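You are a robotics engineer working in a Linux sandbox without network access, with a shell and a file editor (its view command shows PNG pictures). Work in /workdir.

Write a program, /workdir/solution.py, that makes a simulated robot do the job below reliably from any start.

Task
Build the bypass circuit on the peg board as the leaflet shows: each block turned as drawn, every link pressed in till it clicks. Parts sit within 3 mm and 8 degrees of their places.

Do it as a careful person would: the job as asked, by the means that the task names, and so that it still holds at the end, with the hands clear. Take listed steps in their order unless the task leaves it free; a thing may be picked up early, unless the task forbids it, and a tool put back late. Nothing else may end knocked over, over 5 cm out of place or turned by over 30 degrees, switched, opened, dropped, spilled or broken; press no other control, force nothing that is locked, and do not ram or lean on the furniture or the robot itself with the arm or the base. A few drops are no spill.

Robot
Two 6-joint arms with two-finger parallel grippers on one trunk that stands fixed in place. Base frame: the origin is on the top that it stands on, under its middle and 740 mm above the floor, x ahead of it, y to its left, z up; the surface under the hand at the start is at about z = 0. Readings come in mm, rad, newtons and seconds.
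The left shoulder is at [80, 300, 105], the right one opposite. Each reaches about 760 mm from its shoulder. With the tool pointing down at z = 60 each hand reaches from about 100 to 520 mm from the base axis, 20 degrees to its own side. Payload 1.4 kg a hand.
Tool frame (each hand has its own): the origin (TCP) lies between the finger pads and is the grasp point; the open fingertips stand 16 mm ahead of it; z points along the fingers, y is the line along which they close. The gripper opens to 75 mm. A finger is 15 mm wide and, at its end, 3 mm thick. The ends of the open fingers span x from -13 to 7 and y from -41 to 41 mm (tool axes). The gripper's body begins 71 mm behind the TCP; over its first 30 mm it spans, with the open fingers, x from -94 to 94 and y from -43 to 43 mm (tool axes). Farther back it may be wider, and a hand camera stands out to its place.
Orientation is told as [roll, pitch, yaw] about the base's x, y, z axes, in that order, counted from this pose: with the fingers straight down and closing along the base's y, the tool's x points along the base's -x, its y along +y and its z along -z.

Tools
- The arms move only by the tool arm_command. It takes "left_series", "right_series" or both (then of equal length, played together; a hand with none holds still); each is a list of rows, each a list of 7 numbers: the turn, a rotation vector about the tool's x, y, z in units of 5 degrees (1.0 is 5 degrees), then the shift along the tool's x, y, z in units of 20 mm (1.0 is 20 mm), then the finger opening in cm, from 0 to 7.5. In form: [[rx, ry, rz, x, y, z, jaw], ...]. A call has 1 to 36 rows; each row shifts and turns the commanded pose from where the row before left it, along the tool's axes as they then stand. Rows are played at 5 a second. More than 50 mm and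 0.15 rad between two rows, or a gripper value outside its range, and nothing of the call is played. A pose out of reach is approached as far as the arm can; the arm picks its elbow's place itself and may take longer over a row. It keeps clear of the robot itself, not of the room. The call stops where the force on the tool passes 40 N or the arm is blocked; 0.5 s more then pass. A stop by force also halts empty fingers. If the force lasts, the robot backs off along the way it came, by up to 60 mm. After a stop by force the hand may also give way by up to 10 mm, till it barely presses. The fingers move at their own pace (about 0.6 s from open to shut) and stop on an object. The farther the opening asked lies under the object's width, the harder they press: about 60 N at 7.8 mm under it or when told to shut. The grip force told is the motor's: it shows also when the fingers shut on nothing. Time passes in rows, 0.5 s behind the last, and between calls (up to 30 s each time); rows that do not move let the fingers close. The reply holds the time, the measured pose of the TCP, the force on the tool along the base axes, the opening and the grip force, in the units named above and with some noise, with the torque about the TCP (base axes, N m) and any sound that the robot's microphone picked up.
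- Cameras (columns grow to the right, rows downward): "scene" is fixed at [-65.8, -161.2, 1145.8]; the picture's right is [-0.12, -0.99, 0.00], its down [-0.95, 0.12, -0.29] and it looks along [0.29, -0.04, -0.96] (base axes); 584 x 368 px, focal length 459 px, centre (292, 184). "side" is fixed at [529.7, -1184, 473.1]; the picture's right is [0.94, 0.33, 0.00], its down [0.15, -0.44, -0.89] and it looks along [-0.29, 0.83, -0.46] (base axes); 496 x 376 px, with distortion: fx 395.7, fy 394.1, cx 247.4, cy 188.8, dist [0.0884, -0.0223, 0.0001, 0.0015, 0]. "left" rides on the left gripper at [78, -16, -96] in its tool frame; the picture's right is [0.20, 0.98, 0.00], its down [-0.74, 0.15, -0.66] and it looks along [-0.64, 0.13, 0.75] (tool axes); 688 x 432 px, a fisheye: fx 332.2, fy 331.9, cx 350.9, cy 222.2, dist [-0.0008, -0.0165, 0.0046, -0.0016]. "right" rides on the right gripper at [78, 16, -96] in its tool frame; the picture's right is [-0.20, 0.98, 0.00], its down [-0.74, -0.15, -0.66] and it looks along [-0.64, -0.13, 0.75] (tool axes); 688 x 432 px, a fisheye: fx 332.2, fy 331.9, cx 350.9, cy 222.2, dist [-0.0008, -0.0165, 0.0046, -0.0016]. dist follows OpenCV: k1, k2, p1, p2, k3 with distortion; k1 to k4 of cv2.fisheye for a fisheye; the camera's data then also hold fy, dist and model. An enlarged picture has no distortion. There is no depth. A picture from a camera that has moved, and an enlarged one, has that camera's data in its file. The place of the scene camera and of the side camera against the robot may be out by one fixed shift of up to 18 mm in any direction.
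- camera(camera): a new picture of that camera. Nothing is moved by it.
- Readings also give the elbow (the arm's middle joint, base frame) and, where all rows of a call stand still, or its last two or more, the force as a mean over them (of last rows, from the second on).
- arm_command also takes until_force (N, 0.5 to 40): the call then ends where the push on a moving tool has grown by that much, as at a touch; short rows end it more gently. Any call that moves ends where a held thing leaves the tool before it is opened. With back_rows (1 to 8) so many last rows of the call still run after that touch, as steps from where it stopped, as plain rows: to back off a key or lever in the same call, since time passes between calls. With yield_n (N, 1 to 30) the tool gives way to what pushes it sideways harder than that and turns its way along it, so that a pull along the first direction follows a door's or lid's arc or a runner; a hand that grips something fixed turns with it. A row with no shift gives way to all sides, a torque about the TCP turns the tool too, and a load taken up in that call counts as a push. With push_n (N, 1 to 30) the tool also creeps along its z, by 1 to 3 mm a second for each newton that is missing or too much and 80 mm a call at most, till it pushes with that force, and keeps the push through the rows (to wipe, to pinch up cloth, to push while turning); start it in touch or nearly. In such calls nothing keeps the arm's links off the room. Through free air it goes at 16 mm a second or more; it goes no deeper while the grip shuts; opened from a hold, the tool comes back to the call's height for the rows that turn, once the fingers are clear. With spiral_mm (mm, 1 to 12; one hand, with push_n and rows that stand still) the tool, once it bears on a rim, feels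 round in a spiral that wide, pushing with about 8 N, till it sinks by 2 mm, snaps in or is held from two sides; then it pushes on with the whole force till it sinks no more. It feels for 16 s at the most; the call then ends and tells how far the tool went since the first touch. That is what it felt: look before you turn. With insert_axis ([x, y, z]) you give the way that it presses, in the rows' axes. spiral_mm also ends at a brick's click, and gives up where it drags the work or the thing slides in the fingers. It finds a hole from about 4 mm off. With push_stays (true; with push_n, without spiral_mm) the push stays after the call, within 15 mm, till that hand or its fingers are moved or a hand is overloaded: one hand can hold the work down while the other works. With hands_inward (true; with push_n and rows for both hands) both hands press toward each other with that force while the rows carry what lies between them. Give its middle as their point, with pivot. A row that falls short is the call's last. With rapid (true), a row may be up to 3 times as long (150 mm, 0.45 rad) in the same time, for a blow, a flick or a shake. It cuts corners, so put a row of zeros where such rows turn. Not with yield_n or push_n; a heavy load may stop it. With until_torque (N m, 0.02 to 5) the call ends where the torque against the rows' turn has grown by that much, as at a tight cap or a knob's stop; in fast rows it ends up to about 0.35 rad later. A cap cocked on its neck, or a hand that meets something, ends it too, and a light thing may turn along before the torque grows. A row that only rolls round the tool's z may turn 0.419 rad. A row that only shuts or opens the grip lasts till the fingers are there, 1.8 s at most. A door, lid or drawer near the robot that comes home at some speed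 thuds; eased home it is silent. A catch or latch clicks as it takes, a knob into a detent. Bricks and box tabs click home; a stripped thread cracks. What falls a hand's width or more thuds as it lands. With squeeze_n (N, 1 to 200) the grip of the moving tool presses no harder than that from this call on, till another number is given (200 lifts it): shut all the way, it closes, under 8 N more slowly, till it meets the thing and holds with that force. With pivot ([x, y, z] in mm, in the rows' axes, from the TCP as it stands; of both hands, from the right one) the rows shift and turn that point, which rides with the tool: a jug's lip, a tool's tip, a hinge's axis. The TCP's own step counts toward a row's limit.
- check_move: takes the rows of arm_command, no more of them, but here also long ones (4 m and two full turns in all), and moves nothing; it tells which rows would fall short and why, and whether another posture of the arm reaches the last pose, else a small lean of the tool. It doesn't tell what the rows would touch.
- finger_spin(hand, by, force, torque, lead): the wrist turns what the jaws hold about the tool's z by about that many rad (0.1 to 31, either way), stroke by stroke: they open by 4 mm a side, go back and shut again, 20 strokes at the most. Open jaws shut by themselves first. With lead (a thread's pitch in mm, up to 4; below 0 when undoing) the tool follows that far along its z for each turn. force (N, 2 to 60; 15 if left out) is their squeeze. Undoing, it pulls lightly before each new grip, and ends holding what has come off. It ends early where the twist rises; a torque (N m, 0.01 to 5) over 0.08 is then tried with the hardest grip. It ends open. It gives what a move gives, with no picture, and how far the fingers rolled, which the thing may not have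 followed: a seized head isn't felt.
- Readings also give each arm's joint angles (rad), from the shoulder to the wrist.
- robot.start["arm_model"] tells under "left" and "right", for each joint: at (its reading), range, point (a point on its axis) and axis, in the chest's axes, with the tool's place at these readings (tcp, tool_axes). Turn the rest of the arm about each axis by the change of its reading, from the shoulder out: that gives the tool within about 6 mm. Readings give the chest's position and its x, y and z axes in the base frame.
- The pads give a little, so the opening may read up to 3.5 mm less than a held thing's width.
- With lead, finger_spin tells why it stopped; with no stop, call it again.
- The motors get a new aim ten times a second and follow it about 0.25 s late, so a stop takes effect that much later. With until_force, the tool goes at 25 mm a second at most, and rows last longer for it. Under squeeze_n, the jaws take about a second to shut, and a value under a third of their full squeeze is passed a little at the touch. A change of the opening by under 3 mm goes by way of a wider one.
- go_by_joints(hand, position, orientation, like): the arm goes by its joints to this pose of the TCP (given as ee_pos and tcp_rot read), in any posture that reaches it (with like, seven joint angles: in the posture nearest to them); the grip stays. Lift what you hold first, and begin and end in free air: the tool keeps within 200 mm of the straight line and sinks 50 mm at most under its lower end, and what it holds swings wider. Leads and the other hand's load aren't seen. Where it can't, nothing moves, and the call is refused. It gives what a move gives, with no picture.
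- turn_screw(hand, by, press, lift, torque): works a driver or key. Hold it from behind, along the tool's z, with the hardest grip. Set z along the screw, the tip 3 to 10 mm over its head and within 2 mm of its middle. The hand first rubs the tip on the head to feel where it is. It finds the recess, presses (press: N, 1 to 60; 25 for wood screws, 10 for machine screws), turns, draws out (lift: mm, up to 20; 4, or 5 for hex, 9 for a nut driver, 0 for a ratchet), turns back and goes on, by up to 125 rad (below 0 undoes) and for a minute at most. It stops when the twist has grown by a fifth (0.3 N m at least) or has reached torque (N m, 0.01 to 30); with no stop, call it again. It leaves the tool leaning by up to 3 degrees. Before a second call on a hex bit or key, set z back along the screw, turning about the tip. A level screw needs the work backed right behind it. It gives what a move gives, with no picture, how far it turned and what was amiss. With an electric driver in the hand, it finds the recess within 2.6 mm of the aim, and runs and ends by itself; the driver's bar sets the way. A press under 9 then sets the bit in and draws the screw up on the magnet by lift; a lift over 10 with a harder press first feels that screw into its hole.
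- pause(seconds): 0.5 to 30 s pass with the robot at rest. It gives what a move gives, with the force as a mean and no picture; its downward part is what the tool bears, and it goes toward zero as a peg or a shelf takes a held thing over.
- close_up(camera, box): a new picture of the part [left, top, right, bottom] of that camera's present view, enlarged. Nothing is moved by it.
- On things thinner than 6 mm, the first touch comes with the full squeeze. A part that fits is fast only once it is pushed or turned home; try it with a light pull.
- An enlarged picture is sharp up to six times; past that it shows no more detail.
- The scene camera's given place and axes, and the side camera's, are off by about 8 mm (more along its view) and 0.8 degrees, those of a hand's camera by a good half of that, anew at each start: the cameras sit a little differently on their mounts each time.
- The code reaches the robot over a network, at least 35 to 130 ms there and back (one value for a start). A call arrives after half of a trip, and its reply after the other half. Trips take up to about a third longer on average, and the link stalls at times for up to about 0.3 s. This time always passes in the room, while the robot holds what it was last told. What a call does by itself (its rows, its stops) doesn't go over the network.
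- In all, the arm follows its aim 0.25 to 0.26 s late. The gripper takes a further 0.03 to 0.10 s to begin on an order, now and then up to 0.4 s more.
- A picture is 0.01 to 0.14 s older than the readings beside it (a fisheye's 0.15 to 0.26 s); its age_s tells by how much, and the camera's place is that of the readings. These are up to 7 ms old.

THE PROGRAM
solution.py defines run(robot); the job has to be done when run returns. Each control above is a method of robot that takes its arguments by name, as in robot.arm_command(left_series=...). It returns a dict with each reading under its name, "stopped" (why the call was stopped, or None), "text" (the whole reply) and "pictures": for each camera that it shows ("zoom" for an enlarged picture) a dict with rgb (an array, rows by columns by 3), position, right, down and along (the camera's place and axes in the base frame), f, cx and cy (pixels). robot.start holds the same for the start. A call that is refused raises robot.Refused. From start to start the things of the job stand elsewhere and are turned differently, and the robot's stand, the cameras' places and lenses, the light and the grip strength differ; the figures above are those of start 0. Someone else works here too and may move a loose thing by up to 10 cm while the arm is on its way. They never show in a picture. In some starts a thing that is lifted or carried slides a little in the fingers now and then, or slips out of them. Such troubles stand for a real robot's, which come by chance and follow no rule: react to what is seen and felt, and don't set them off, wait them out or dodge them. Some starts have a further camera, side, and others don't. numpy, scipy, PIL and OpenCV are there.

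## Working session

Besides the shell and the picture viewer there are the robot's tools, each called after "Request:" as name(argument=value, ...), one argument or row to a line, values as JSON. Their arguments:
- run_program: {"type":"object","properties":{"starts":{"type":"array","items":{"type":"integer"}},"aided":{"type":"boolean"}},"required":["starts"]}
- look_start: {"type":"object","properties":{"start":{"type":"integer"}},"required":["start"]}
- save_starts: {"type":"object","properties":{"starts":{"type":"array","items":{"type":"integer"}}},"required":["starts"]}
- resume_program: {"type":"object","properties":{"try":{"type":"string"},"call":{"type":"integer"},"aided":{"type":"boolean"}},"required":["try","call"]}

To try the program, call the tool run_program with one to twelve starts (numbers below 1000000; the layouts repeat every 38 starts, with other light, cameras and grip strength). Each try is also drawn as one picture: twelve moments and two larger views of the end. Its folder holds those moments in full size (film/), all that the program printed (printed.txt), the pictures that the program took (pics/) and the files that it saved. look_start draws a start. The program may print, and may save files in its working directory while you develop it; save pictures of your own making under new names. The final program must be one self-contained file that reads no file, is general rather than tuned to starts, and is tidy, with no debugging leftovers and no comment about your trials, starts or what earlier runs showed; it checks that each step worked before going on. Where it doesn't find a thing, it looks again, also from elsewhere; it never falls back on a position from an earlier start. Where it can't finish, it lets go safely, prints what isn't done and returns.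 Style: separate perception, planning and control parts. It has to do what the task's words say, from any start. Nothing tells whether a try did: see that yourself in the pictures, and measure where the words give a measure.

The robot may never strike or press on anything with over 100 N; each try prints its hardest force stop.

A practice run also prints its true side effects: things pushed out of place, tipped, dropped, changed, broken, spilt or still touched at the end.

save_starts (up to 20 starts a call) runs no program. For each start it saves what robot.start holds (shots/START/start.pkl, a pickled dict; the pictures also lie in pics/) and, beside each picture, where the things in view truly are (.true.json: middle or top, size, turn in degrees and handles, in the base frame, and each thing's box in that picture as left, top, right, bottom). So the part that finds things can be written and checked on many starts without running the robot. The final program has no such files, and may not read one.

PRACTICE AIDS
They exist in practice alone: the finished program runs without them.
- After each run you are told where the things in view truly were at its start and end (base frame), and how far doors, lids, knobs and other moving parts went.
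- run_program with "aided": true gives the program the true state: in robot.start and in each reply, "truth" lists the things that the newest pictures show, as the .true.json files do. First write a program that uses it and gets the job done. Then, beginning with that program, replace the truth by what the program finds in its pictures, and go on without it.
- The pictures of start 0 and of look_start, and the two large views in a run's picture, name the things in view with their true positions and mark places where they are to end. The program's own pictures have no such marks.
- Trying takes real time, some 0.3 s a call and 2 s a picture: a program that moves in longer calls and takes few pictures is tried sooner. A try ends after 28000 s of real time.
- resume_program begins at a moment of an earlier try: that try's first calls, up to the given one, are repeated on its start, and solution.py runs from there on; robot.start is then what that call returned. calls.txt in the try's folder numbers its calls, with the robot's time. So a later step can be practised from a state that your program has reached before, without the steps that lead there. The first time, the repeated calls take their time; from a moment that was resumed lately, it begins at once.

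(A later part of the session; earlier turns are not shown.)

```bash
cd /workdir/src; cat 65_scout.py 70_job.py
```

```text
# ======================================================================
# Control: going about and looking
# ======================================================================

class Scout:
    """Moves the arms about the table and keeps the layout up to date from their cameras."""

    def __init__(self, rig):
        self.rig, self.arms, self.calibration = rig, rig.arms, rig.calibration
        self.layout = Layout(rig.calibration)
        self.scene_camera = None
        self.chores = collections.deque()   # looks to take as soon as the hands are free

    def room(self, arm):
        loose = [part.body for part in self.layout.loose]
        return Room(self.layout.fixed_bodies() + loose + self.arms[-arm.side].bodies, BLOCK_HEIGHT)

    def travel(self, arm, goal, wanted=12.0):
        """Take an arm to a posture by a free way."""
        if goal is None:
            raise Trouble(f"the {arm.name} hand can't reach its aim")
        goal = arm.posture.limited(goal)
        room, tool = self.room(arm), forward(arm.side, goal)
        for attempt in range(3):
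            distance, angle = pose_gap(arm.tool, tool)
            if attempt and distance < 8 and angle < 3 * DEG:
                return
            paths = (find_path(arm.posture, room, arm.joints, goal, gap) for gap in (wanted, wanted / 2, 2.0))
            is_near = distance < 20 and angle < 6 * DEG
            path = sweep(arm.posture, arm.joints, goal) if is_near else next(filter(None, paths), None)
            if path is None:
                raise Trouble(f"the {arm.name} arm has no free way")
            arm.follow(path)
        if pose_gap(arm.tool, tool)[0] > 12:
            raise Trouble(f"the {arm.name} arm fell short")

    def park(self, arm, wanted=20.0):
        if np.abs(arm.joints - parked(arm.side)).max() > 0.15:
            self.travel(arm, parked(arm.side), wanted)

    def robot_bodies(self):
        return [body for arm in self.arms.values() for body in arm.bodies]

    def screens(self, arm):
        """What of the robot can hide things from this arm's camera."""
        return gripper_blockers(arm.tool, arm.opening) + arm.bodies[:2] + arm.load + self.arms[-arm.side].bodies

    def see_fingers(self, arm, picture):
        fit = fit_fingers((picture, arm.camera), arm.tool, arm.opening)
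        if fit.support > 0.7:
            self.calibration.see_fingers(arm.side, inverse(arm.camera) @ fit.pose, fit.covariance)

    def see_board(self, arm, picture):
        """The board's pose as this arm has to reckon with it here, or None."""
        doubt = self.calibration.doubt(arm.side, arm.link_joints)
        fit = self.layout.fit_board((picture, arm.camera), self.screens(arm), doubt)
        if fit.support < 0.55 or fit.count < 60:
            return None
        seen = inverse(arm.camera) @ fit.pose
        is_believed = self.calibration.see_board(arm.side, arm.link_joints, seen, fit.covariance)
        return arm.camera @ seen if is_believed else None

    def see_load(self, arm, picture):
        """Measure how the held part sits in the hand."""
        (wide, close), part, grasp = arm.two_views(arm.load[0], picture), arm.part, arm.grasp
        held = inverse(grasp.pose)
        if not grasp.is_measured:
            held = held_attitude(close, arm.tool, arm.opening, part.kind, held)
        if (held := fit_load(wide, close, arm.tool, arm.opening, part.kind, held, grasp.is_measured)) is None:
            return
        if not grasp.is_measured:
            part.pose = part.pose @ grasp.pose @ held
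        arm.grasp = Grasp(inverse(held), int(np.argmax(np.abs(held[1, :3]))), grasp.width, is_measured=True)

    def see_parts(self, arm, picture, point, radius):
        view, screens = (picture, arm.camera), self.screens(arm)
        self.layout.see_rack(view, screens)
        return self.layout.see_parts(view, screens, point, radius, HAND_DOUBT)

    def views_of(self, point, distances, clearance):
        """Arms and postures from which a point shows, the best first."""
        options = []
        for arm in self.arms.values():
            room = Room(self.layout.fixed_bodies() + arm_bodies(-arm.side, parked(-arm.side), 75), BLOCK_HEIGHT)
            options += [(cost + 0.3 * np.abs(joints - arm.joints).max(), arm, joints) for cost, joints
                        in viewpoints(replace(arm.posture, opening=75.0), room, point, distances, clearance)]
        return [option[1:] for option in sorted(options, key=lambda option: option[0])]

    def pictures_of(self, point, most, distances=(200, 260, 330), clearance=20.0):
        """Pictures (arm, picture) of a point, each taken from another side."""
        eyes = []
        for arm, joints in self.views_of(point, distances, clearance):
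            eye = self.calibration.camera(arm.side, joints)[:3, 3]
            if len(eyes) < most and all(np.linalg.norm(eye - other) > 110 for other in eyes):
                eyes.append(eye)
                self.park(self.arms[-arm.side])
                arm.jaw = 75.0
                self.travel(arm, joints)
                yield arm, arm.picture()

    def find_board(self, scene):
        """Get a first rough place for the board, from the scene camera or else from high over the table."""
        from_hands = ((picture, arm.camera) for y in (-250.0, 0.0, 250.0)
                      for arm, picture in self.pictures_of(np.array([300.0, y, 0.0]), 1, (440,), 60.0))
        for view in itertools.chain([(scene, scene.told)], from_hands):
            for ranges in ((120, 440, 6), (180, 520, 60)):
                fit = locate(self.layout.board_members(), view, shift(320, 0, 0), ranges, spread(0.8, 2, 10, 10))
                if fit.support > 0.5:
                    self.calibration.state[:3] = *fit.pose[:2, 3], yaw_of(fit.pose)
                    return fit.pose if view[0] is scene else self.layout.board
        raise Trouble("the board was not found")

    def calibrate(self, arm):
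        """Learn the arm's errors from those views of the board that tell the most about them."""
        def merit(view):
            cost, joints = view
            doubt = self.calibration.doubt(arm.side, joints) / spread(0.3, 0.3, 1.0, 1.0)
            return np.log1p(doubt ** 2).sum() - 1.2 * cost if good else -abs(cost - 4.7)

        self.park(self.arms[-arm.side], 30.0)
        views = viewpoints(arm.posture, self.room(arm), self.layout.board[:3, 3], (210, 280, 360, 440), 45.0)
        good = 0
        for _ in range(min(8, len(views))):
            _, joints = views.pop(int(np.argmax([merit(view) for view in views])))
            with contextlib.suppress(Trouble):
                self.travel(arm, joints, 45.0)
            picture = arm.picture()
            self.see_fingers(arm, picture)
            good += self.see_board(arm, picture) is not None
            if good == 4:
                break

    def set_up(self):
        """Clear the scene camera's view, find the board, calibrate both arms on it and take in the table."""
        for arm in self.arms.values():
            self.see_fingers(arm, arm.picture())
            first, last = arm.joints, parked(arm.side)
            drawn_in = [np.array([joints[0], -0.35, 2.0, 1.45, 0.0, 0.0]) for joints in (first, last)]
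            arm.follow(joined(sweep(arm.posture, a, b) for a, b in zip([first, *drawn_in], [*drawn_in, last])))
        scene, robot = self.rig.scene_picture(), self.robot_bodies()
        from_board = inverse(self.find_board(scene)) @ scene.told
        rough = self.layout.board
        self.layout.see_fixed_things((scene, rough @ from_board), robot)
        for arm in sorted(self.arms.values(), key=lambda arm: arm.side * rough[1, 3]):
            self.calibrate(arm)
        self.scene_camera = self.layout.board @ from_board
        self.take_in(scene, robot)

    def take_in(self, scene, robot):
        self.layout.see_fixed_things((scene, self.scene_camera), robot)
        self.layout.see_parts((scene, self.scene_camera), robot, self.layout.board[:3, 3], TABLE_CORNER, SCENE_DOUBT)

    def survey(self):
        """Look at the whole table again through the scene camera."""
        for arm in self.arms.values():
            self.park(arm)
        self.take_in(self.rig.scene_picture(), self.robot_bodies())

    def inspect(self, point, kind=None):
        """Look round a point, from a second side too unless a part of this kind turns up."""
        point = np.array([*point[:2], 10.0])
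        elsewhere = [part for part in self.layout.loose if np.linalg.norm(part.centre - point) > 40]
        for arm, picture in self.pictures_of(point, 2):
            if any(part.kind is kind and part not in elsewhere for part in self.see_parts(arm, picture, point, 160)):
                return

    def lose(self, part):
        """Forget a part that isn't where it should be, and look for it round there."""
        self.layout.forget(part)
        self.chores.append(functools.partial(self.inspect, part.centre, part.kind))

    def look_further(self, cells, anchor):
        """Look at the stretch of these cells of the table where a part is likeliest to lie."""
        neighbours = np.linalg.norm(cells[:, None] - cells, axis=-1) < 70
        point = cells[np.argmax(neighbours @ np.exp(-lengths(cells - anchor[:3, 3]) / 200))] + (0, 0, 10)
        self.layout.cell_doubts[self.layout.near(point, 45)] = HAND_DOUBT
        for arm, picture in self.pictures_of(point, 1):
            self.see_parts(arm, picture, point, 200)

    def search(self, kinds):
        """The looks to take for a missing part of these kinds, from the quickest to the most thorough."""
        for_links = any(kind.is_link for kind in kinds)
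        anchor = self.layout.rack if for_links and self.layout.rack is not None else self.layout.board
        for doubt, most in ((SCENE_DOUBT, 2), (SCENE_DOUBT, 14), (HAND_DOUBT, 40)):
            for hint in [hint for hint in self.layout.hints if hint.kind in kinds][:most]:
                self.layout.hints.remove(hint)
                yield functools.partial(self.inspect, hint.centre, hint.kind)
            for _ in range(most):
                if len(cells := self.layout.unseen(doubt)):
                    yield functools.partial(self.look_further, cells, anchor)
            yield self.survey

    def misfits(self, slots, pictures=()):
        """Those of the slots whose parts are seen from two sides not to sit right."""
        middle = apply(self.layout.board, np.mean([slot.pose[:3, 3] for slot in slots], 0))
        doubts = collections.Counter()
        for arm, picture in itertools.chain(pictures, self.pictures_of(middle, 3)):
            if (board := self.see_board(arm, picture)) is not None:
                sits = {slot: self.layout.sits((picture, arm.camera), self.screens(arm), board, slot) for slot in slots}
                slots = [slot for slot in slots if not sits[slot]]
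                doubts.update(slot for slot in slots if sits[slot] is not None)
            if not slots:
                break
        return [slot for slot in slots if doubts[slot] >= 2]


# ======================================================================
# Control: the job
# ======================================================================

MOST_ATTEMPTS = 10        # on one part
MOST_SETBACKS = 25        # between two seated parts
MOST_BUMPS = 5            # in the whole job
MOST_SECONDS = 6000


class Job(Handler):
    """Fetches the parts one by one and seats them, step by step as the leaflet has it."""

    def open_slots(self):
        """The open slots of the first step that has any."""
        slots = [slot for slot in SLOTS if slot not in self.layout.filled]
        return [slot for slot in slots if slot.step == slots[0].step]

    def planner(self, part, slots, care):
        return Planner(self.layout, part, slots, {side: arm.joints for side, arm in self.arms.items()}, care)

    def choose(self, parts, sides=(1, -1)):
        """The best plan for one of the parts and one of the hands, or None."""
        def cost(plan):
            return plan.cost + plan.part.attempts + max(0.0, 130 - plan.part.score) / 10

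        for care, direct_only in itertools.product(CARES, (True, False)):
            planners = (self.planner(part, self.open_slots(), care) for part in parts)
            plans = filter(None, (planner.plan(sides, direct_only) for planner in planners))
            if plan := min(plans if direct_only else itertools.islice(plans, 2), key=cost, default=None):
                return plan
        return None

    def candidates(self):
        """The loose parts that lie in the way of the open slots, or else those that belong into them."""
        slots, parts = self.open_slots(), [part for part in self.layout.loose if part.attempts < MOST_ATTEMPTS]
        room = Room([Body(slot.kind.berth, self.layout.board @ slot.pose) for slot in slots])
        in_the_way = [part for part in parts if room.clearance([part.body], 0.0) < 0]
        return sorted(in_the_way or [part for part in parts if any(slot.kind is part.kind for slot in slots)],
                      key=lambda part: (part.attempts, -part.score))

    def look_closely(self, plan, keeps_hand):
        """Go to the hover posture of a plan and see the part from there; gives a fresh plan for it."""
        arm, part = self.arms[plan.side], plan.part
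        self.park(self.arms[-arm.side])
        arm.jaw = looking_width(plan.grasp)
        self.travel(arm, plan.hover)
        picture = arm.picture()
        if self.layout.is_on_board(part):
            self.see_board(arm, picture)
        is_seen = part in self.see_parts(arm, picture, part.centre, 100)
        is_hidden = self.layout.share_shown(part, (picture, arm.camera), self.screens(arm)) < 0.8
        is_known = part in self.layout.loose and part.doubt <= HAND_DOUBT
        if not is_seen and not (is_hidden and is_known):
            self.lose(part)
            raise Trouble(f"the {part.kind.name} isn't where it was")
        fresh = (keeps_hand and self.choose([part], [arm.side])) or self.choose([part])
        if fresh is None:
            raise Trouble(f"no grasp was found on the {part.kind.name}")
        return fresh

    def fetch(self, parts):
        """Pick up one of the parts, after a close look at it."""
        if (plan := self.choose(parts)) is None:
            parts[0].attempts += 4
            parts[0].misses.clear()
            self.chores.append(functools.partial(self.inspect, parts[0].centre, parts[0].kind))
            raise Trouble(f"there is no way to take the {parts[0].kind.name}")
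        plan.part.attempts += 1
        try:
            for looks_left in (2, 1, 0):
                arm, plan = self.arms[plan.side], self.look_closely(plan, looks_left < 2)
                distance, angle = pose_gap(arm.tool, forward(plan.side, plan.hover))
                is_in_place = distance < 15 and angle < 10 * DEG
                if plan.side == arm.side and (is_in_place or not looks_left):
                    if not is_in_place:
                        self.travel(arm, plan.hover)
                    return self.pick(arm, plan)
            raise Trouble(f"neither hand is sure of the {plan.part.kind.name}")
        except Trouble:
            plan.part.misses.append(plan.part.pose @ plan.grasp.entry)
            plan.part.doubt = max(plan.part.doubt, TOUCHED_DOUBT)
            raise

    def deliver(self, arm):
        """Bring the held part into a slot, onto the table or into the other hand; after two failures, put it down."""
        part, other = arm.part, self.arms[-arm.side]
        arm.deliveries += 1
        if arm.deliveries > 4:
            self.let_go(arm)
            return
        self.park(other)
        self.see_load(arm, arm.picture())
        hopeful = arm.deliveries <= 2
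        planners = (self.planner(part, self.open_slots() * hopeful, care) for care in CARES[:3])
        delivery = next(filter(None, (planner.delivery(arm.side, arm.grasp, hopeful) for planner in planners)), None)
        if delivery is None:
            raise Trouble(f"there is no place for the {part.kind.name} as it is held")
        if delivery.taken:
            self.hand_over(arm, delivery)
            other.deliveries = 0 if part.kind.is_link else 2   # a block's print has to be seen on the table first
            return
        self.travel(arm, arm.posture.joints_for(lifted(delivery.target @ arm.grasp.pose, HOVER), -0.1))
        if delivery.slot is None:
            self.set_down(arm, delivery.target)
        elif self.seat(arm, delivery.slot, inverse(self.layout.board) @ delivery.target):
            arm.set_jaw(75)
            self.check([delivery.slot], [(arm, arm.picture())])
        else:
            arm.deliveries = 2
            self.chores.extend([self.check_all, functools.partial(self.inspect, delivery.target[:3, 3])])
            raise Trouble(f"the {delivery.slot} didn't go in")

    def check(self, slots, pictures=()):
        """Make sure that these slots hold their parts; one that doesn't is open again."""
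        for slot in self.misfits(slots, pictures) if slots else ():
            print(f"The {slot} doesn't sit right.")
            self.layout.filled.remove(slot)
            self.lose(Part(slot.kind, self.layout.board @ slot.pose, score=200.0))

    def check_all(self):
        self.check(self.layout.uncovered())

    def next_action(self, search):
        """What to do next, or None if there is nothing left to do or to try."""
        for arm in self.arms.values():
            if arm.part:
                return functools.partial(self.deliver, arm)
        if self.chores:
            return self.chores.popleft()
        if not self.open_slots():
            return None
        if parts := self.candidates():
            return functools.partial(self.fetch, parts)
        for part in self.layout.loose:
            part.attempts = max(0, part.attempts - 1)
        return next(search, None)

    def build(self):
        most_filled, setbacks, search = -1, 0, None
        while setbacks < MOST_SETBACKS and self.rig.bumps < MOST_BUMPS and self.rig.reply["clock"] < MOST_SECONDS:
            if len(self.layout.filled) > most_filled:
                most_filled, setbacks = len(self.layout.filled), 0
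                search = self.search({slot.kind for slot in self.open_slots()})
                if most_filled in (sum(not slot.kind.is_link for slot in SLOTS), len(SLOTS)):
                    self.chores.append(self.check_all)
            if (action := self.next_action(search)) is None:
                return
            try:
                action()
                setbacks += 0.1
            except Trouble as trouble:
                print(f"Trouble: {trouble}.")
                setbacks += 1
                for part in self.steady():
                    self.lose(part)

    def finish(self):
        """Leave the hands empty and clear, and tell how far the job got."""
        for arm in self.arms.values():
            with contextlib.suppress(Trouble):
                if arm.part:
                    self.let_go(arm)
                self.park(arm)
        undone = [str(slot) for slot in SLOTS if slot not in self.layout.filled]
        print("Not done: " + "; ".join(undone) + "." if undone else "The circuit is built.")


def run(robot):
    job = Job(Rig(robot))
    try:
        job.set_up()
        job.build()
    except Trouble as trouble:
        print(f"Giving up: {trouble}.")
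    finally:
        job.finish()
```

```bash
cd /workdir; for s in 33 71 109 147; do echo == $s; sed -n '/SETUP/,$p' runs/038_start$s/out.txt | grep -v " m \[" | cut -c1-210; done
```

```text
== 33
  54  128  SETUP [ 422.  -209.1    0.8] [array([ 0.1,  0.3, -0.4,  1.5, -1. , -0.4]), array([ 0.2,  0. , -0.1,  2. , -1.8, -0.4])] real 189
  54  128  plan 10s 3 ('R', 'lon(729,-315,12 up 131 s222)', 'axis', 1, 'g6.4 c17.3 care2')
  58  168   parts p58 1s lon(727,-315,11 up 131 s201) lon(746,-253,10 up 39 s189)
  58  168  plan 3s 1 ('R', 'lon(727,-315,11 up 131 s201)', 'axis', 1, 'g6.5 c16.4 care2')
  63  179   grip off [ 0.1 -0.5 -0.2  0.1 -2.   1.6]
  68  183   load p67 10.6 new [-0.8 -0.9  0.5  1.1 -0.4  6.9]
  70  192  SETDOWN [ 251.9 -264.5    0. ] up
  79  204  plan 5s 2 ('R', 'lon(746,-253,10 up 39 s189)', 'axis', 1, 'g11.0 c23.2 care2')
  83  219   parts p83 1s lon(746,-248,12 up 40 s186)
  83  219  plan 3s 1 ('R', 'lon(746,-248,12 up 40 s186)', 'axis', 1, 'g11.0 c21.5 care2')
  88  229   grip off [ 0.   0.3 -0.   1.8  0.9  1.6]
  93  233   load p92 11.0 new [-0.4 -2.1 -1.1  1.8  0.2  1. ]
  95  242  SETDOWN [ 251.3 -349.3    0. ] up
 104  254  plan 2s 1 ('R', 'lon(733,-482,12 up 105 s162)', 'axis', 1, 'g13.3 c24.6 care2')
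 108  268   parts p108 1s lon(731,-482,11 up 105 s172)
 108  268  plan 2s 1 ('R', 'lon(731,-482,11 up 105 s172)', 'axis', 1, 'g12.5 c23.3 care2')
 113  277   grip off [ 0.   0.1  0.1 -0.6  0.4 -0.5]
 114  279  RECOVER the right hand didn't get the long link [(74.9, array([-108.7,  487.1,  156.3])), (0.0, array([ 725. , -475.2,   20.4]))]
 118  284  plan 5s 1 ('R', 'lon(731,-482,11 up 105 s172)', 'axis', 1, 'g14.7 c25.5 care2')
 121  290   parts p121 1s
 121  290  LOSE lon(731,-482,11 up 105 s172)
 121  290   forget lon(731,-482,11 up 105 s172)
 121  290  RECOVER the long link isn't where it was [(74.9, array([-108.5,  486.9,  156.4])), (59.3, array([ 699.7, -446.8,   43.1]))]
 124  295  INSPECT [ 731.2 -482.1   11.4]
 127  299   parts p127 2s lon(752,-476,4 lie 107 s156)
 127  299  plan 6s 1 None
 127  299  RECOVER there is no way to take the long link [(74.9, array([-108.5,  486.9,  156.4])), (74.9, array([ 585.8, -402.1,  138. ]))]
 129  307  INSPECT [ 752.1 -475.6    4.4]
 132  310   parts p132 1s lon(754,-477,4 lie 107 s167)
 134  322  END real 379
== 71
  55  132  SETUP [ 423.8 -207.2    0.8] [array([ 0.4,  0.3, -0.2,  1.3, -1.2, -0.5]), array([ 0.4,  0.5, -0.6,  1.9, -1.8, -0.7])] real 182
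  55  132  plan 14s 3 ('R', 'lon(731,-315,12 up 131 s128)', 'axis', 1, 'g7.4 c17.9 care2')
  58  166   parts p58 1s lon(747,-248,9 up 40 s157) lon(729,-311,9 up 131 s142)
  58  166  plan 3s 1 ('R', 'lon(729,-311,9 up 131 s142)', 'axis', 1, 'g6.5 c19.0 care2')
  63  177   grip off [ 0.2  0.2 -0.2 -0.8 -0.3  0.2]
  68  182   load p67 13.8 new [-0.5 -0.9 -0.1 -3.8  0.5  4.1]
  70  191  SETDOWN [ 253.7 -262.4    0. ] up
  77  200    ! stopped in row 5 (right hand): touch  10.0 [[-1.6, -0.6, 2.5]]
  79  203  plan 5s 2 ('R', 'lon(735,-481,12 up 105 s122)', 'axis', 1, 'g13.9 c25.5 care2')
  83  218   parts p83 1s lon(734,-477,10 up 105 s162)
  83  218  plan 2s 1 ('R', 'lon(734,-477,10 up 105 s162)', 'axis', 1, 'g15.9 c26.9 care2')
  88  228   grip off [ 0.3  0.1 -0.3 -0.4 -1.3 -0. ]
  89  230  RECOVER the right hand didn't get the long link [(75.0, array([-108.7,  489.7,  153.4])), (0.0, array([ 726.6, -471.5,   19.3]))]
  93  234  plan 8s 2 ('R', 'lon(747,-248,9 up 40 s157)', 'axis', 1, 'g11.0 c29.5 care2')
  97  250   parts p97 1s lon(746,-249,10 up 39 s193)
  97  250  plan 3s 1 ('R', 'lon(746,-249,10 up 39 s193)', 'axis', 1, 'g11.0 c22.5 care2')
 102  260   grip off [ 0.1 -0.2 -0.  -1.8 -0.9 -1.5]
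 107  264   load p106 10.7 new [-1.3 -0.4 -0.9  1.  -0.1  4.6]
 109  273  SETDOWN [ 253.  -347.3    0. ] up
 116  282    ! stopped in row 4 (right hand): touch  10.0 [[-0.5, 0.6, 3.5]]
 118  286  plan 6s 1 ('R', 'lon(734,-477,10 up 105 s162)', 'axis', 1, 'g18.1 c30.4 care2')
 122  299   parts p122 1s
 122  299  LOSE lon(734,-477,10 up 105 s162)
 122  299   forget lon(734,-477,10 up 105 s162)
 122  299  RECOVER the long link isn't where it was [(75.0, array([-108.8,  489.8,  153.5])), (63.7, array([ 703.7, -451.5,   40. ]))]
 125  303  INSPECT [ 734.2 -477.4    9.8]
 128  307   parts p128 1s lon(749,-477,4 lie 106 s124)
 128  307  plan 7s 1 None
 128  307  RECOVER there is no way to take the long link [(75.0, array([-108.8,  489.8,  153.5])), (74.6, array([ 586.5, -398.5,  137.6]))]
 130  316  INSPECT [ 748.9 -476.7    3.9]
 133  318   parts p133 1s lon(750,-476,4 lie 106 s129)
 135  330  END real 375
== 109
  52  131  SETUP [ 422.2 -206.2    0.8] [array([ 0.2,  0.1,  0.8,  1.3, -0.9, -0.3]), array([ 0.6,  0.4, -0.1,  1.9, -1.7, -0.4])] real 185
  52  131  plan 12s 3 ('R', 'lon(746,-247,12 up 40 s214)', 'axis', 1, 'g11.0 c21.0 care2')
  55  166   parts p55 1s lon(733,-308,14 up 133 s247) lon(749,-243,13 up 40 s191)
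  55  166  plan 3s 1 ('R', 'lon(749,-243,13 up 40 s191)', 'axis', 1, 'g11.0 c21.3 care2')
  60  177   grip off [-0.  -0.2  0.1 -0.6  0.   1.2]
  65  181   load p64 13.6 new [-1.1 -0.2  0.5  3.  -1.2 -2.1]
  67  188  SETDOWN [ 252.4 -262.5    0. ] up
  76  201  plan 5s 2 ('R', 'lon(733,-308,14 up 133 s247)', 'axis', 1, 'g7.2 c17.3 care2')
  80  214   parts p80 1s lon(732,-312,13 up 131 s237)
  80  214  plan 3s 1 ('R', 'lon(732,-312,13 up 131 s237)', 'axis', 1, 'g6.4 c15.6 care2')
  85  224   grip off [-0.3 -0.   0.4 -0.9  2.1  0.6]
  90  228   load p89 14.7 new [-0.   1.6  0.6  2.6  1.8  0.4]
  92  236  SETDOWN [ 252.2 -347.4    0. ] up
  99  245    ! stopped in row 3 (right hand): touch  10.0 [[0.2, 0.2, -0.6]]
 101  248  plan 2s 1 ('R', 'lon(735,-478,12 up 105 s187)', 'axis', 1, 'g14.1 c25.5 care2')
 105  258   parts p105 1s lon(736,-478,13 up 105 s109)
 105  258  plan 2s 1 ('R', 'lon(736,-478,13 up 105 s109)', 'axis', 1, 'g12.8 c22.7 care2')
 110  268   grip off [-0.3 -0.   0.  -1.1  2.4  0.3]
 111  269  RECOVER the right hand didn't get the long link [(74.9, array([-104.9,  490.6,  154.3])), (0.0, array([ 730.8, -472.3,   20.6]))]
 115  274  plan 5s 1 ('R', 'lon(736,-478,13 up 105 s109)', 'axis', 1, 'g15.2 c25.3 care2')
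 118  281   parts p118 1s lon(758,-471,8 up 106 s58)
 118  281  plan 11s 1 ('R', 'lon(758,-471,8 up 106 s58)', 'axis', 1, 'g26.8 c55.3 care3')
 122  296   parts p122 2s
 122  296  LOSE lon(758,-471,8 up 106 s58)
 122  296   forget lon(758,-471,8 up 106 s58)
 122  296  RECOVER the long link isn't where it was [(74.9, array([-104.9,  490.6,  154.3])), (69.6, array([ 720. , -432.6,   37.3]))]
 125  300  INSPECT [ 758.4 -471.2    8.4]
 128  305   parts p128 1s
 130  316  END real 372
== 147
  52  128  SETUP [ 423.1 -206.9    0.8] [array([ 0.4,  0.1,  0.3,  1. , -1.2, -0.7]), array([ 0.4,  0.4, -0.4,  1.8, -1.8, -0.5])] real 187
  52  128  plan 11s 3 ('R', 'lon(747,-248,12 up 41 s72)', 'axis', 1, 'g11.0 c22.5 care2')
  56  166   parts p56 1s lon(730,-312,9 up 132 s183) lon(744,-249,10 up 39 s164)
  56  166  plan 3s 1 ('R', 'lon(744,-249,10 up 39 s164)', 'axis', 1, 'g13.0 c25.3 care2')
  61  178   grip off [ 0.2 -0.3 -0.3 -1.4 -0.8  0.2]
  66  182   load p65 10.9 new [ 0.3  2.4 -0.5 -4.5  0.2  1. ]
  68  190  SETDOWN [ 253.1 -262.8    0. ] up
  77  203  plan 5s 2 ('R', 'lon(730,-312,9 up 132 s183)', 'axis', 1, 'g8.0 c22.2 care2')
  81  217   parts p81 1s lon(729,-316,11 up 131 s253)
  81  217  plan 3s 1 ('R', 'lon(729,-316,11 up 131 s253)', 'axis', 1, 'g6.4 c18.5 care2')
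  86  228   grip off [-0.1  0.2  0.3 -1.   1.2  0.7]
  91  232   load p90 14.4 new [-0.2 -0.2 -0.4  1.8  1.2  1.2]
  93  240  SETDOWN [ 252.8 -347.7    0. ] up
 102  252  plan 2s 1 ('R', 'lon(735,-479,12 up 105 s89)', 'axis', 1, 'g13.3 c25.4 care2')
 106  262   parts p106 1s lon(733,-478,10 up 105 s146)
 106  262  plan 2s 1 ('R', 'lon(733,-478,10 up 105 s146)', 'axis', 1, 'g15.5 c26.0 care2')
 111  272   grip off [ 0.1  0.1 -0.   0.1 -0.1  0.5]
 112  274  RECOVER the right hand didn't get the long link [(74.9, array([-112.1,  488.3,  154.3])), (0.0, array([ 726.7, -472.2,   20.1]))]
 116  278  plan 7s 1 ('R', 'lon(733,-478,10 up 105 s146)', 'axis', 1, 'g17.7 c28.4 care2')
 119  286   parts p119 1s
 119  286  LOSE lon(733,-478,10 up 105 s146)
 119  286   forget lon(733,-478,10 up 105 s146)
 119  286  RECOVER the long link isn't where it was [(74.9, array([-112.1,  488.3,  154.3])), (64.4, array([ 704.4, -452.7,   41.1]))]
 122  290  INSPECT [ 732.6 -478.4    9.9]
 125  294   parts p125 1s lon(755,-475,4 lie 107 s159)
 125  294  plan 7s 1 None
 125  294  RECOVER there is no way to take the long link [(74.9, array([-112.1,  488.3,  154.3])), (74.9, array([ 584.3, -399.3,  138.8]))]
 127  303  INSPECT [ 755.2 -475.2    4.2]
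 130  305   parts p130 1s lon(755,-473,4 lie 107 s138)
 132  317  END real 376
```

```bash
cd /workdir; for s in 33 71 109 147; do echo == $s; sed -n '/SETUP/,$p' runs/037_start$s/out.txt | grep -A7 "plan.*lon(7[23].,-4[78]" | cut -c1-190 | head -16; done; cat src/15_arm.py
```

```text
== 33
 102  249  plan 2s 1 ('R', 'lon(735,-478,12 up 105 s161)', 'axis', 1, 'g20.1 c31.0 care2')
 106  262   parts p106 1s lon(735,-479,14 up 105 s159)
 106  262  plan 2s 1 ('R', 'lon(735,-479,14 up 105 s159)', 'axis', 1, 'g19.7 c28.5 care2')
 111  271   grip off [ 0.3  0.2 -0.2  0.5 -1.  -0.2]
 112  272  RECOVER the right hand didn't get the long link [(74.9, array([-105.6,  489.1,  156.9])), (0.0, array([ 727. , -472.8,   23.3]))]
 116  276  plan 5s 1 ('R', 'lon(735,-479,14 up 105 s159)', 'axis', 1, 'g19.4 c29.8 care2')
 119  283   parts p119 1s lon(756,-471,8 up 106 s93)
 119  283  plan 10s 1 None
 119  283  RECOVER no grasp was found on the long link [(74.9, array([-105.6,  489.1,  156.9])), (67.3, array([ 706.2, -455.3,   45.2]))]
 122  297  plan 15s 1 None
 122  297  RECOVER there is no way to take the long link [(74.9, array([-105.6,  489.1,  156.9])), (67.3, array([ 688.8, -443.1,   62. ]))]
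 124  313  INSPECT [ 756.4 -470.8    8.5]
 127  318   parts p127 1s lon(760,-475,4 lie 107 s164)
== 71
 101  240  plan 2s 1 ('R', 'lon(733,-487,12 up 104 s122)', 'axis', 1, 'g20.7 c31.4 care2')
 105  251   parts p105 1s lon(732,-485,11 up 105 s133)
 105  251  plan 2s 1 ('R', 'lon(732,-485,11 up 105 s133)', 'axis', 1, 'g14.8 c25.9 care2')
 110  260   grip off [-0.1  0.3  0.  -0.9  0.1 -0.7]
 111  262  RECOVER the right hand didn't get the long link [(75.0, array([-106.5,  490.8,  150.4])), (14.6, array([ 723.6, -479.2,   19.7]))]
 115  266  plan 5s 1 ('R', 'lon(732,-485,11 up 105 s133)', 'axis', 1, 'g14.4 c26.4 care2')
 118  273   parts p118 1s
 118  273  LOSE lon(732,-485,11 up 105 s133)
 118  273   forget lon(732,-485,11 up 105 s133)
 118  273  RECOVER the long link isn't where it was [(75.0, array([-106.5,  490.8,  150.4])), (65.6, array([ 706.1, -461.4,   44.1]))]
 121  278  INSPECT [ 731.9 -485.2   11.1]
 124  282   parts p124 1s
 126  293  END real 336
== 109
 102  246  plan 2s 1 ('R', 'lon(735,-479,12 up 105 s188)', 'axis', 1, 'g20.9 c31.6 care2')
 106  257   parts p106 1s lon(735,-479,12 up 105 s144)
 106  257  plan 2s 1 ('R', 'lon(735,-479,12 up 105 s144)', 'axis', 1, 'g14.8 c25.4 care2')
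 111  268   grip off [ 0.1 -0.6 -0.  -2.1  0.1  0.4]
 112  269  RECOVER the right hand didn't get the long link [(74.9, array([-105.4,  490.7,  154.8])), (14.7, array([ 727.6, -474.1,   22.4]))]
 116  274  plan 5s 1 ('R', 'lon(735,-479,12 up 105 s144)', 'axis', 1, 'g14.9 c26.5 care2')
 119  281   parts p119 1s
 119  281  LOSE lon(735,-479,12 up 105 s144)
 119  281   forget lon(735,-479,12 up 105 s144)
 119  281  RECOVER the long link isn't where it was [(74.9, array([-105.4,  490.7,  154.8])), (65.5, array([ 707.2, -449.4,   48. ]))]
 122  285  INSPECT [ 734.8 -479.4   12.4]
 125  289   parts p125 1s lon(724,-485,4 lie 96 s150)
 125  289  plan 5s 1 None
== 147
 102  246  plan 2s 1 ('R', 'lon(734,-481,12 up 105 s87)', 'axis', 1, 'g20.8 c31.1 care2')
 106  257   parts p106 1s lon(732,-477,10 up 105 s170)
 106  257  plan 2s 1 ('R', 'lon(732,-477,10 up 105 s170)', 'axis', 1, 'g18.5 c30.9 care2')
 111  267   grip off [-0.1  0.2 -0.   0.6 -0.2 -0.8]
 112  268  RECOVER the right hand didn't get the long link [(74.9, array([-111.7,  488.8,  154.2])), (14.8, array([ 724.9, -469.9,   21.3]))]
 116  273  plan 4s 1 ('R', 'lon(732,-477,10 up 105 s170)', 'axis', 1, 'g19.1 c31.7 care2')
 119  280   parts p119 1s
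 119  280  LOSE lon(732,-477,10 up 105 s170)
 119  280   forget lon(732,-477,10 up 105 s170)
 119  280  RECOVER the long link isn't where it was [(74.9, array([-111.7,  488.8,  154.2])), (66.7, array([ 703. , -452.1,   42. ]))]
 122  285  INSPECT [ 732.1 -476.8   10.2]
 125  288   parts p125 2s lon(747,-477,4 lie 107 s154)
 125  288  plan 5s 1 None
# ======================================================================
# The arms' kinematics and calibration
# ======================================================================

SIDES = {"left": 1, "right": -1}
DOWN = np.diag([-1.0, 1.0, -1.0])
SHOULDER_OFFSET, UPPER_ARM, FOREARM, WRIST_LINK = 20.0, 264.0, (245.0, 60.0), 74.0
LIMBS, ELBOW_KINK = np.array([UPPER_ARM, math.hypot(*FOREARM)]), math.atan2(FOREARM[1], FOREARM[0])
TCP_FROM_WRIST = np.array([-44.0, 0.0, -166.3])
HAND_MIDDLE = np.array([-39.0, 0.0, -86.0])
BACKLASH = np.array([0.11, 0.06, 0.02, 0.04, 0.10, 0.08]) * DEG


def arm_base(side):
    return np.array([60.0, 300.0 * side, 105.0])


def joint_limits(side):
    """Of the turn, shoulder, elbow, wrist pitch, wrist swing and roll."""
    turn_range = (-3.0, 2.55) if side > 0 else (-2.55, 3.0)
    return np.array([turn_range, (-1.53, 2.05), (0.5, 3.05), (-1.535, 1.535), (-1.535, 1.535), (-2.055, 2.055)]).T


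def joint_frames(side, joints):
    """The frames behind each joint and, last, the tool's."""
    steps = [pose(rot_z(joints[0]), arm_base(side)),
             pose(rot_y(joints[1]), (SHOULDER_OFFSET, 0, 0)),
             pose(rot_y(joints[2] - np.pi / 2), (0, 0, UPPER_ARM)),
             pose(rot_y(joints[3] - np.pi / 2), (FOREARM[0], 0, FOREARM[1])),
             pose(rot_x(joints[4]), (0, 0, -WRIST_LINK)),
             pose(rot_z(joints[5])),
             pose(DOWN, TCP_FROM_WRIST)]
    return list(itertools.accumulate(steps, np.matmul))


def forward(side, joints):
    return joint_frames(side, joints)[-1]


def to_cylinder(joints):
    """The turn, the wrist's reach and height from the shoulder, and the hand's pitch, swing and roll."""
    slopes = np.array([joints[1], joints[1] + joints[2] - ELBOW_KINK])
    return np.array([joints[0], LIMBS @ np.sin(slopes), LIMBS @ np.cos(slopes), joints[1:4].sum() - np.pi, *joints[4:]])


def from_cylinder(heading, ahead, up, pitch, swing, roll):
    """The joint angles for these coordinates, or None if the wrist is too far."""
    cosine = (ahead ** 2 + up ** 2 - LIMBS @ LIMBS) / (2 * LIMBS.prod())
    if abs(cosine) > 1:
        return None
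    bend = math.acos(cosine)
    shoulder = math.atan2(ahead, up) - math.atan2(LIMBS[1] * math.sin(bend), LIMBS[0] + LIMBS[1] * cosine)
    elbow = bend + ELBOW_KINK
    return np.array([heading, shoulder, elbow, wrap(pitch + np.pi - shoulder - elbow), swing, roll])


def solve_joints(side, tool):
    """The joint angles for a pose of the tool, or None if it is too far."""
    hand = tool[:3, :3] @ DOWN
    wrist = tool[:3, 3] - hand @ TCP_FROM_WRIST - arm_base(side)
    heading = math.atan2(wrist[1], wrist[0])
    local = rot_z(-heading) @ hand
    pitch = math.atan2(local[0, 2], local[2, 2])
    return from_cylinder(heading, math.hypot(*wrist[:2]) - SHOULDER_OFFSET + WRIST_LINK * math.sin(pitch),
                         wrist[2] + WRIST_LINK * math.cos(pitch), pitch,
                         math.atan2(-local[1, 2], math.hypot(*local[1, :2])), math.atan2(*local[1, :2]))


def nominal_mount(side):
    """The hand camera's pose in the tool's frame, as designed."""
    along = unit(np.array([-0.643, 0.133 * side, 0.754]))
    right = unit(np.cross([0, 0, -1], along))
    return pose(np.stack([right, np.cross(along, right), along], 1), (78.2, -16.2 * side, -96.4))


MOUNTS = {side: nominal_mount(side) for side in SIDES.values()}


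def sag_levers(side, joints):
    """The lever of the hand's weight about the shoulder, the elbow, the wrist's pitch and its swing."""
    frames = joint_frames(side, joints)
    middle = apply(frames[-1], HAND_MIDDLE)
    axes = [(frames[index][:3, 3], frames[index][:3, axis]) for index, axis in ((1, 1), (2, 1), (3, 1), (4, 0))]
    return np.array([(middle[0] - point[0]) * axis[1] - (middle[1] - point[1]) * axis[0] for point, axis in axes])


class Calibration:
    """A Kalman filter for the board's place and for all that makes the hands and their cameras miss their readings."""
    BOARD, STAND, SAG = slice(0, 3), slice(3, 6), slice(6, 10)
    OFFSETS, MOUNT = {1: slice(10, 16), -1: slice(22, 28)}, {1: slice(16, 22), -1: slice(28, 34)}

    def __init__(self):
        self.state = np.zeros(34)
        self.state[self.SAG] = np.array([0.1, 0.15, 0.6, 0.7]) * DEG      # for each 100 mm of lever
        arm = [*np.array([1.0, 1.0, 1.5, 2.0, 2.0, 2.0]) * DEG, *spread(0.35, 0.35, 3.5, 3.5)]
        self.covariance = np.diag(np.square([30, 30, 3 * DEG, 0.8 * DEG, 0.8 * DEG, 3.0,
                                             *np.array([0.06, 0.15, 0.3, 0.4]) * DEG, *arm, *arm]))

    def board(self, state=None):
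        return flat_pose(*(self.state if state is None else state)[self.BOARD])

    def offsets(self, side):
        return self.state[self.OFFSETS[side]]

    def mount(self, side, state=None):
        return MOUNTS[side] @ twist_pose((self.state if state is None else state)[self.MOUNT[side]])

    def tool(self, side, joints, state=None):
        """The tool's pose over the table at these joint readings."""
        state = self.state if state is None else state
        roll, pitch, height = state[self.STAND]
        joints = joints + state[self.OFFSETS[side]]
        joints[1:5] += state[self.SAG] * sag_levers(side, joints) / 100
        return pose(rot_x(roll) @ rot_y(pitch), (0, 0, height)) @ forward(side, joints)

    def camera(self, side, joints, state=None):
        return self.tool(side, joints, state) @ self.mount(side, state)

    def reading(self, side, joints):
        """The tool's pose as the motors tell it where a faultless arm would have these joint angles."""
        near = joints - self.offsets(side)
        return forward(side, joints) @ inverse(self.tool(side, near)) @ forward(side, near)

    def _jacobian(self, function):
        value = function(self.state)
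        nudges = 1e-4 * np.eye(len(self.state))
        return value, np.stack([(function(self.state + nudge) - value) / 1e-4 for nudge in nudges], 1)

    def _update(self, mismatch, noise):
        """Drive mismatch(state) toward zero, unless it is far beyond belief."""
        value, jacobian = self._jacobian(mismatch)
        weight = np.linalg.inv(jacobian @ self.covariance @ jacobian.T + noise)
        if value @ weight @ value > 50:
            return False
        gain = self.covariance @ jacobian.T @ weight
        self.state = self.state - gain @ value
        self.covariance = self.covariance - gain @ jacobian @ self.covariance
        return True

    def see_fingers(self, side, seen, covariance):
        """`seen` is the tool's pose in its own camera."""
        return self._update(lambda state: pose_twist(self.mount(side, state) @ seen),
                            covariance + np.diag(spread(0.1, 0.1, 0.2, 0.2) ** 2))

    def see_board(self, side, joints, seen, covariance):
        def mismatch(state):
            return pose_twist(inverse(self.board(state)) @ self.camera(side, joints, state) @ seen)
        return self._update(mismatch, covariance + np.diag(spread(0.2, 0.2, 0.7, 0.6) ** 2))

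    def doubt(self, side, joints):
        """How far the board may seem moved to this camera: deviations of a twist in the camera's frame."""
        camera = inverse(self.board()) @ self.camera(side, joints)
        _, jacobian = self._jacobian(
            lambda state: pose_twist(inverse(self.camera(side, joints, state)) @ self.board(state) @ camera))
        return np.sqrt(np.diag(jacobian @ self.covariance @ jacobian.T))
```

```bash
cd /workdir; cat src/12_parts.py | sed -n '60,190p'; cat dev/reach.py dev/env.py
```

```text
    def __post_init__(self):
        self.bounds = standing_box(self.size, spacing=6.0)
        self.berth = standing_box(self.size + (26, 26, 10), spacing=10.0)   # the room that seating it takes

    @property
    def widths(self):
        """The size of its body, without pins."""
        return self.size - [0, 0, self.is_link * PIN_LENGTH]

    @property
    def centre(self):
        """The middle of its body."""
        return np.array([0, 0, (self.size[2] + self.is_link * PIN_LENGTH) / 2])


def block_kind(name, colour, period, image):
    body = rounded_box(BLOCK_WIDTH, BLOCK_WIDTH, 0, BLOCK_HEIGHT, (0.6, 0.6), 0.5, creases=False)
    size = np.array([BLOCK_WIDTH, BLOCK_WIDTH, BLOCK_HEIGHT])
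    shape = Shape([body], [print_outline(image), socket_outline()], [standing_box(size)])
    return Kind(name, shape, colour, size, period, False, [shape])


def link_kind(name, colour, pitch, corners):
    span = pitch - 2 * PORT
    size = np.array([span + LINK_WIDTH, LINK_WIDTH, LINK_HEIGHT])
    body = rounded_box(size[0], LINK_WIDTH, PIN_LENGTH, LINK_HEIGHT, (3.5, 3.5), 1.1, spacing=1.0)
    pin = [(radius * np.cos(angle), radius * np.sin(angle), z) for angle in np.arange(10) * np.pi / 5
           for radius, z in ((1.1, 0), (PIN_RADIUS, 1.6), (PIN_RADIUS, PIN_LENGTH))]
    pins = [Solid(np.add(pin, (x, 0, 0)), spacing=1.0, creases=False) for x in (-span / 2, span / 2)]
    cover = box([-size[0] / 2, -LINK_WIDTH / 2, PIN_LENGTH], [size[0] / 2, LINK_WIDTH / 2, size[2]])
    close_shapes = [Shape([rounded_box(size[0], LINK_WIDTH, PIN_LENGTH, LINK_HEIGHT, ends, 0.55, spacing=0.7), *pins])
                    for ends in sorted({corners, corners[::-1]})]
    return Kind(name, Shape([body, *pins], covers=[cover]), colour, size, np.pi, True, close_shapes)


EAST, NORTH, WEST, SOUTH, MIDDLE = (PORT, 0), (0, PORT), (-PORT, 0), (0, -PORT), (0, 0)
WELL_PRINT = block_print([EAST], [((-7.2, 0), 9.2)], [(MIDDLE, EAST)])
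COIL_STRIPS = [(WEST, (-3.9, 0)), ((-5, 0), (-5, 15.4)), ((-5, 14.3), (0, 14.3)), ((0, 15.4), (0, -15.4)),
               ((0, -14.3), (5, -14.3)), ((5, -15.4), (5, 0)), ((3.9, 0), EAST)]

INLET = block_kind("inlet block", (-0.47, 0.65, -0.6), 2 * np.pi, WELL_PRINT)
OUTLET = block_kind("outlet block", (0.38, 0.72, -0.48), 2 * np.pi, WELL_PRINT)
TEE = block_kind("tee block", (0.24, -1.25, -0.42), 2 * np.pi,
                 block_print([EAST, NORTH, SOUTH], strips=[(MIDDLE, EAST), (NORTH, SOUTH)]))
ELBOW = block_kind("elbow block", (0.68, -0.78, -0.52), 2 * np.pi,
                   block_print([EAST, NORTH], strips=[(MIDDLE, EAST), (MIDDLE, NORTH)]))
COIL = block_kind("coil block", (-0.72, -0.45, -0.73), np.pi, block_print([EAST, WEST], strips=COIL_STRIPS, width=2.2))
SENSOR = block_kind("sensor block", (0.04, 0.07, -1.18), np.pi,
                    block_print([EAST, WEST], strips=[(WEST, EAST), ((0, -14.4), (0, 14.4), 10.4)]))
WHITE_LINK = link_kind("short link", (0.055, 0.03, 0.2), 60, (2.8, 5.0))
RED_LINK = link_kind("long link", (1.3, 0.05, -0.9), 72, (5.0, 5.0))


@dataclass(eq=False)
class Slot:
    """Where the leaflet puts a part.  The board's x points away from the robot, its y to the left."""
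    step: int
    kind: Kind
    x: float
    y: float
    degrees: float

    @property
    def pose(self):
        height = BOARD_SIZE[2] + self.kind.is_link * (BLOCK_HEIGHT - PIN_LENGTH)
        return flat_pose(self.x, self.y, self.degrees * DEG, height)

    def lies_on(self, other):
        return self.kind.is_link > other.kind.is_link and math.dist((self.x, self.y), (other.x, other.y)) < BLOCK_WIDTH

    def __str__(self):
        return f"{self.kind.name} at ({self.x}, {self.y}) on the board"


SLOTS = [
    Slot(2, INLET, 0, 90, -90), Slot(2, TEE, 0, 30, 90), Slot(2, OUTLET, 0, -30, -90), Slot(2, TEE, 0, -90, 90),
    Slot(3, ELBOW, 72, 30, 180), Slot(3, COIL, 72, -30, 90), Slot(3, ELBOW, 72, -90, 90),
    Slot(3, ELBOW, -72, 30, -90), Slot(3, SENSOR, -72, -30, 90), Slot(3, ELBOW, -72, -90, 0),
    *[Slot(4, RED_LINK, x, y, 0) for x in (36, -36) for y in (30, -90)],
    *[Slot(4, WHITE_LINK, x, y, 90) for x, y in ((0, 60), (0, -60), (72, 0), (72, -60), (-72, 0), (-72, -60))],
]

PLATE = Shape([rounded_box(*BOARD_SIZE[:2], 0, BOARD_SIZE[2], (2.0, 2.0), 1.5, spacing=3.0, creases=False)],
              covers=[standing_box(BOARD_SIZE, spacing=6.0)])
PEG = Shape([Solid([(sx * half, sy * half, z) for sx in (-1, 1) for sy in (-1, 1) for half, z in (
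    (PEG_WIDTH / 2, 0), (PEG_WIDTH / 2, PEG_HEIGHT - PEG_CHAMFER), (PEG_WIDTH / 2 - PEG_CHAMFER, PEG_HEIGHT))])])
RACK = Shape([standing_box(RACK_SIZE, spacing=3.0)])
TAB = standing_box((26, 24, 6))
LEAFLET_TOP = LEAFLET_LENGTH * np.array([np.sin(LEAFLET_LEAN), 0, np.cos(LEAFLET_LEAN)])
LEAFLET = Shape([Solid([(x + depth, y, z) for x, _, z in (np.zeros(3), LEAFLET_TOP) for depth in (0, 1)
                        for y in (-LEAFLET_WIDTH / 2, LEAFLET_WIDTH / 2)], spacing=6.0, creases=False)])
LEAFLET_STAND = Solid([(x, y, z) for x, _, z in (np.zeros(3), LEAFLET_TOP, (LEAFLET_TOP[0] + 30, 0, 0))
                       for y in (-LEAFLET_WIDTH / 2, LEAFLET_WIDTH / 2)], spacing=20.0)
WALL = box((TABLE_CORNER[0], -1500, 0), (TABLE_CORNER[0] + 300, 1500, 900), spacing=1e4)
MAST = [Body(solid, np.eye(4), 3.0) for solid in (
    Solid([(55 * np.cos(a), 55 * np.sin(a), z) for a in np.arange(12) * np.pi / 6 for z in (0, 45)], spacing=18.0),
    coarse_box((-38, -38, 0), (38, 38, 100)),
    Solid([(x + dx, dy, z) for x, z in ((0, 90), (-210, 580)) for dx in (-24, 24) for dy in (-22, 22)], spacing=18.0))]
ARM_PLATES = [Body(coarse_box((-38, -102, 0), (38, 102, 4)), shift(60, 300 * side, 0)) for side in (-1, 1)]

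# A finger in the tool's frame, with y counted outward from half the opening.
FINGER_SECTIONS = [  # z, least x, most x, least y, most y
    (16, -7, 6, -0.2, 2.8), (-11, -30, 6.2, 0.9, 7.6), (-46, -66, 6.2, 2.2, 22.5), (-62, -66, 6.2, 2.2, 26)]
FINGER_EDGES = np.array([
    [(5.73, -0.24, 15.61), (6.0, 2.69, 16.37)], [(6.0, 2.69, 16.37), (6.05, 7.58, -11.0)],
    [(6.05, 7.58, -11.0), (6.21, 22.12, -46.15)], [(-50.33, 2.15, -34.0), (-6.88, -0.32, 14.52)]])
FINGER_PIECES = {side: [Solid([(x, side * y, z) for z, *limits in pair for x in limits[:2] for y in limits[2:]])
                        for pair in zip(FINGER_SECTIONS, FINGER_SECTIONS[1:])] for side in (-1, 1)}
PALM = box((-96, -66, -101), (8, 66, -52))
FINGERTIP, PADS, PAD_GIVE = 16.0, np.array([-2.0, 0.0, 10.0]), 1.1


def finger_silhouette(opening):
    """The outline that the open fingers show to their camera."""
    points, tangents = [], []
    for side, (a, b) in itertools.product((-1, 1), FINGER_EDGES):
        for share in np.linspace(0.1, 0.9, 2 + int(np.linalg.norm(b - a) / 2)):
            points.append((a + share * (b - a) + [0, opening / 2, 0]) * [1, side, 1])
            tangents.append(unit(b - a) * [side, 1, side])
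    return Shape([], [Marks(np.array(points), np.array(tangents))])


def gripper_blockers(tool, opening, margin=1.0):
    """The gripper as it hides things from a camera."""
    return [Body(PALM, tool, margin)] + [Body(piece, tool @ shift(0, side * opening / 2, 0), margin)
                                         for side, pieces in FINGER_PIECES.items() for piece in pieces]


from rl import *
R=Run('036_start33'); L=restore(R.get('before')[1][5]); J={s:parked(s) for s in (1,-1)}
far=[p for p in L.loose if p.kind is RED_LINK and p.centre[0]>700]
def lie(p,sg): 
    c=p.centre+sg*p.pose[:3,1]*12.5; Rm=p.pose[:3,:3]@rot_x(-sg*np.pi/2); return replace(p,pose=pose(Rm,np.array([*c[:2],6])-Rm@p.kind.centre))
for p0 in far:
  for p in (p0,lie(p0,1),lie(p0,-1)):
    print(ps(p),'r%d'%math.dist(p.centre[:2],(60,-300)),len(viewpoints(Posture(-1,L.calibration.offsets(-1)),Room(L.fixed_bodies(),18),p.centre,(200,260,330),20.)))
    L.loose[L.loose.index(p0)]=p
    for i,care in enumerate(CARES):
        t=time.time(); P=Planner(L,p,[s for s in SLOTS if s.step==4],J,care); pk=P.picks((-1,),False)
        def d(q):
            T=p.pose@q.grasp.entry; j=solve_joints(-1,T); B=hand_bodies(-1,T,q.grasp.span+8); tips=np.round([apply(B[i].pose,B[i].solid.corners)[:,2].min() for i in (0,3)])
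            return f'lean{np.degrees(np.arccos(-T[2,2])):.0f} yt{np.degrees(np.arcsin(T[2,1])):.0f} {tips} cl{replace(P.postures[-1],opening=q.grasp.span+8).clearance(P.rooms[-1],j,9):.1f} c{q.cost:.1f} e{j[2]:.2f} sp{q.grasp.span-q.grasp.width:.0f}'
        if pk: print('  care',i,len(pk),'%.1fs'%(time.time()-t),*map(d,pk[:2]),sep=' | ')
    L.loose[L.loose.index(p)]=p0
import sys,pickle,glob,json,time; sys.path.insert(0,'/workdir/dev')
import build; build.load(globals())
from mont import mont
np.set_printoptions(precision=2,suppress=True,linewidth=170)
def overlay(pic,cam,members,group,blockers=(),img=None,col=(0,0,255),k=1):
    if img is None: img=cv2.resize(np.ascontiguousarray(pic.rgb[...,::-1]),None,fx=k,fy=k,interpolation=cv2.INTER_CUBIC)
    p,t,s=visible_outline(members,blockers,group,cam); uv=pic.project(apply(inverse(cam)@group,p))
    for u in uv[pic.contains(uv)]: cv2.circle(img,tuple(int(x) for x in ((u+.5)*k-.5)*16),12,col,-1,cv2.LINE_AA,4)
    return img
def att(T): return 'up' if T[2,2]>.8 else 'down' if T[2,2]<-.8 else 'lie'
```

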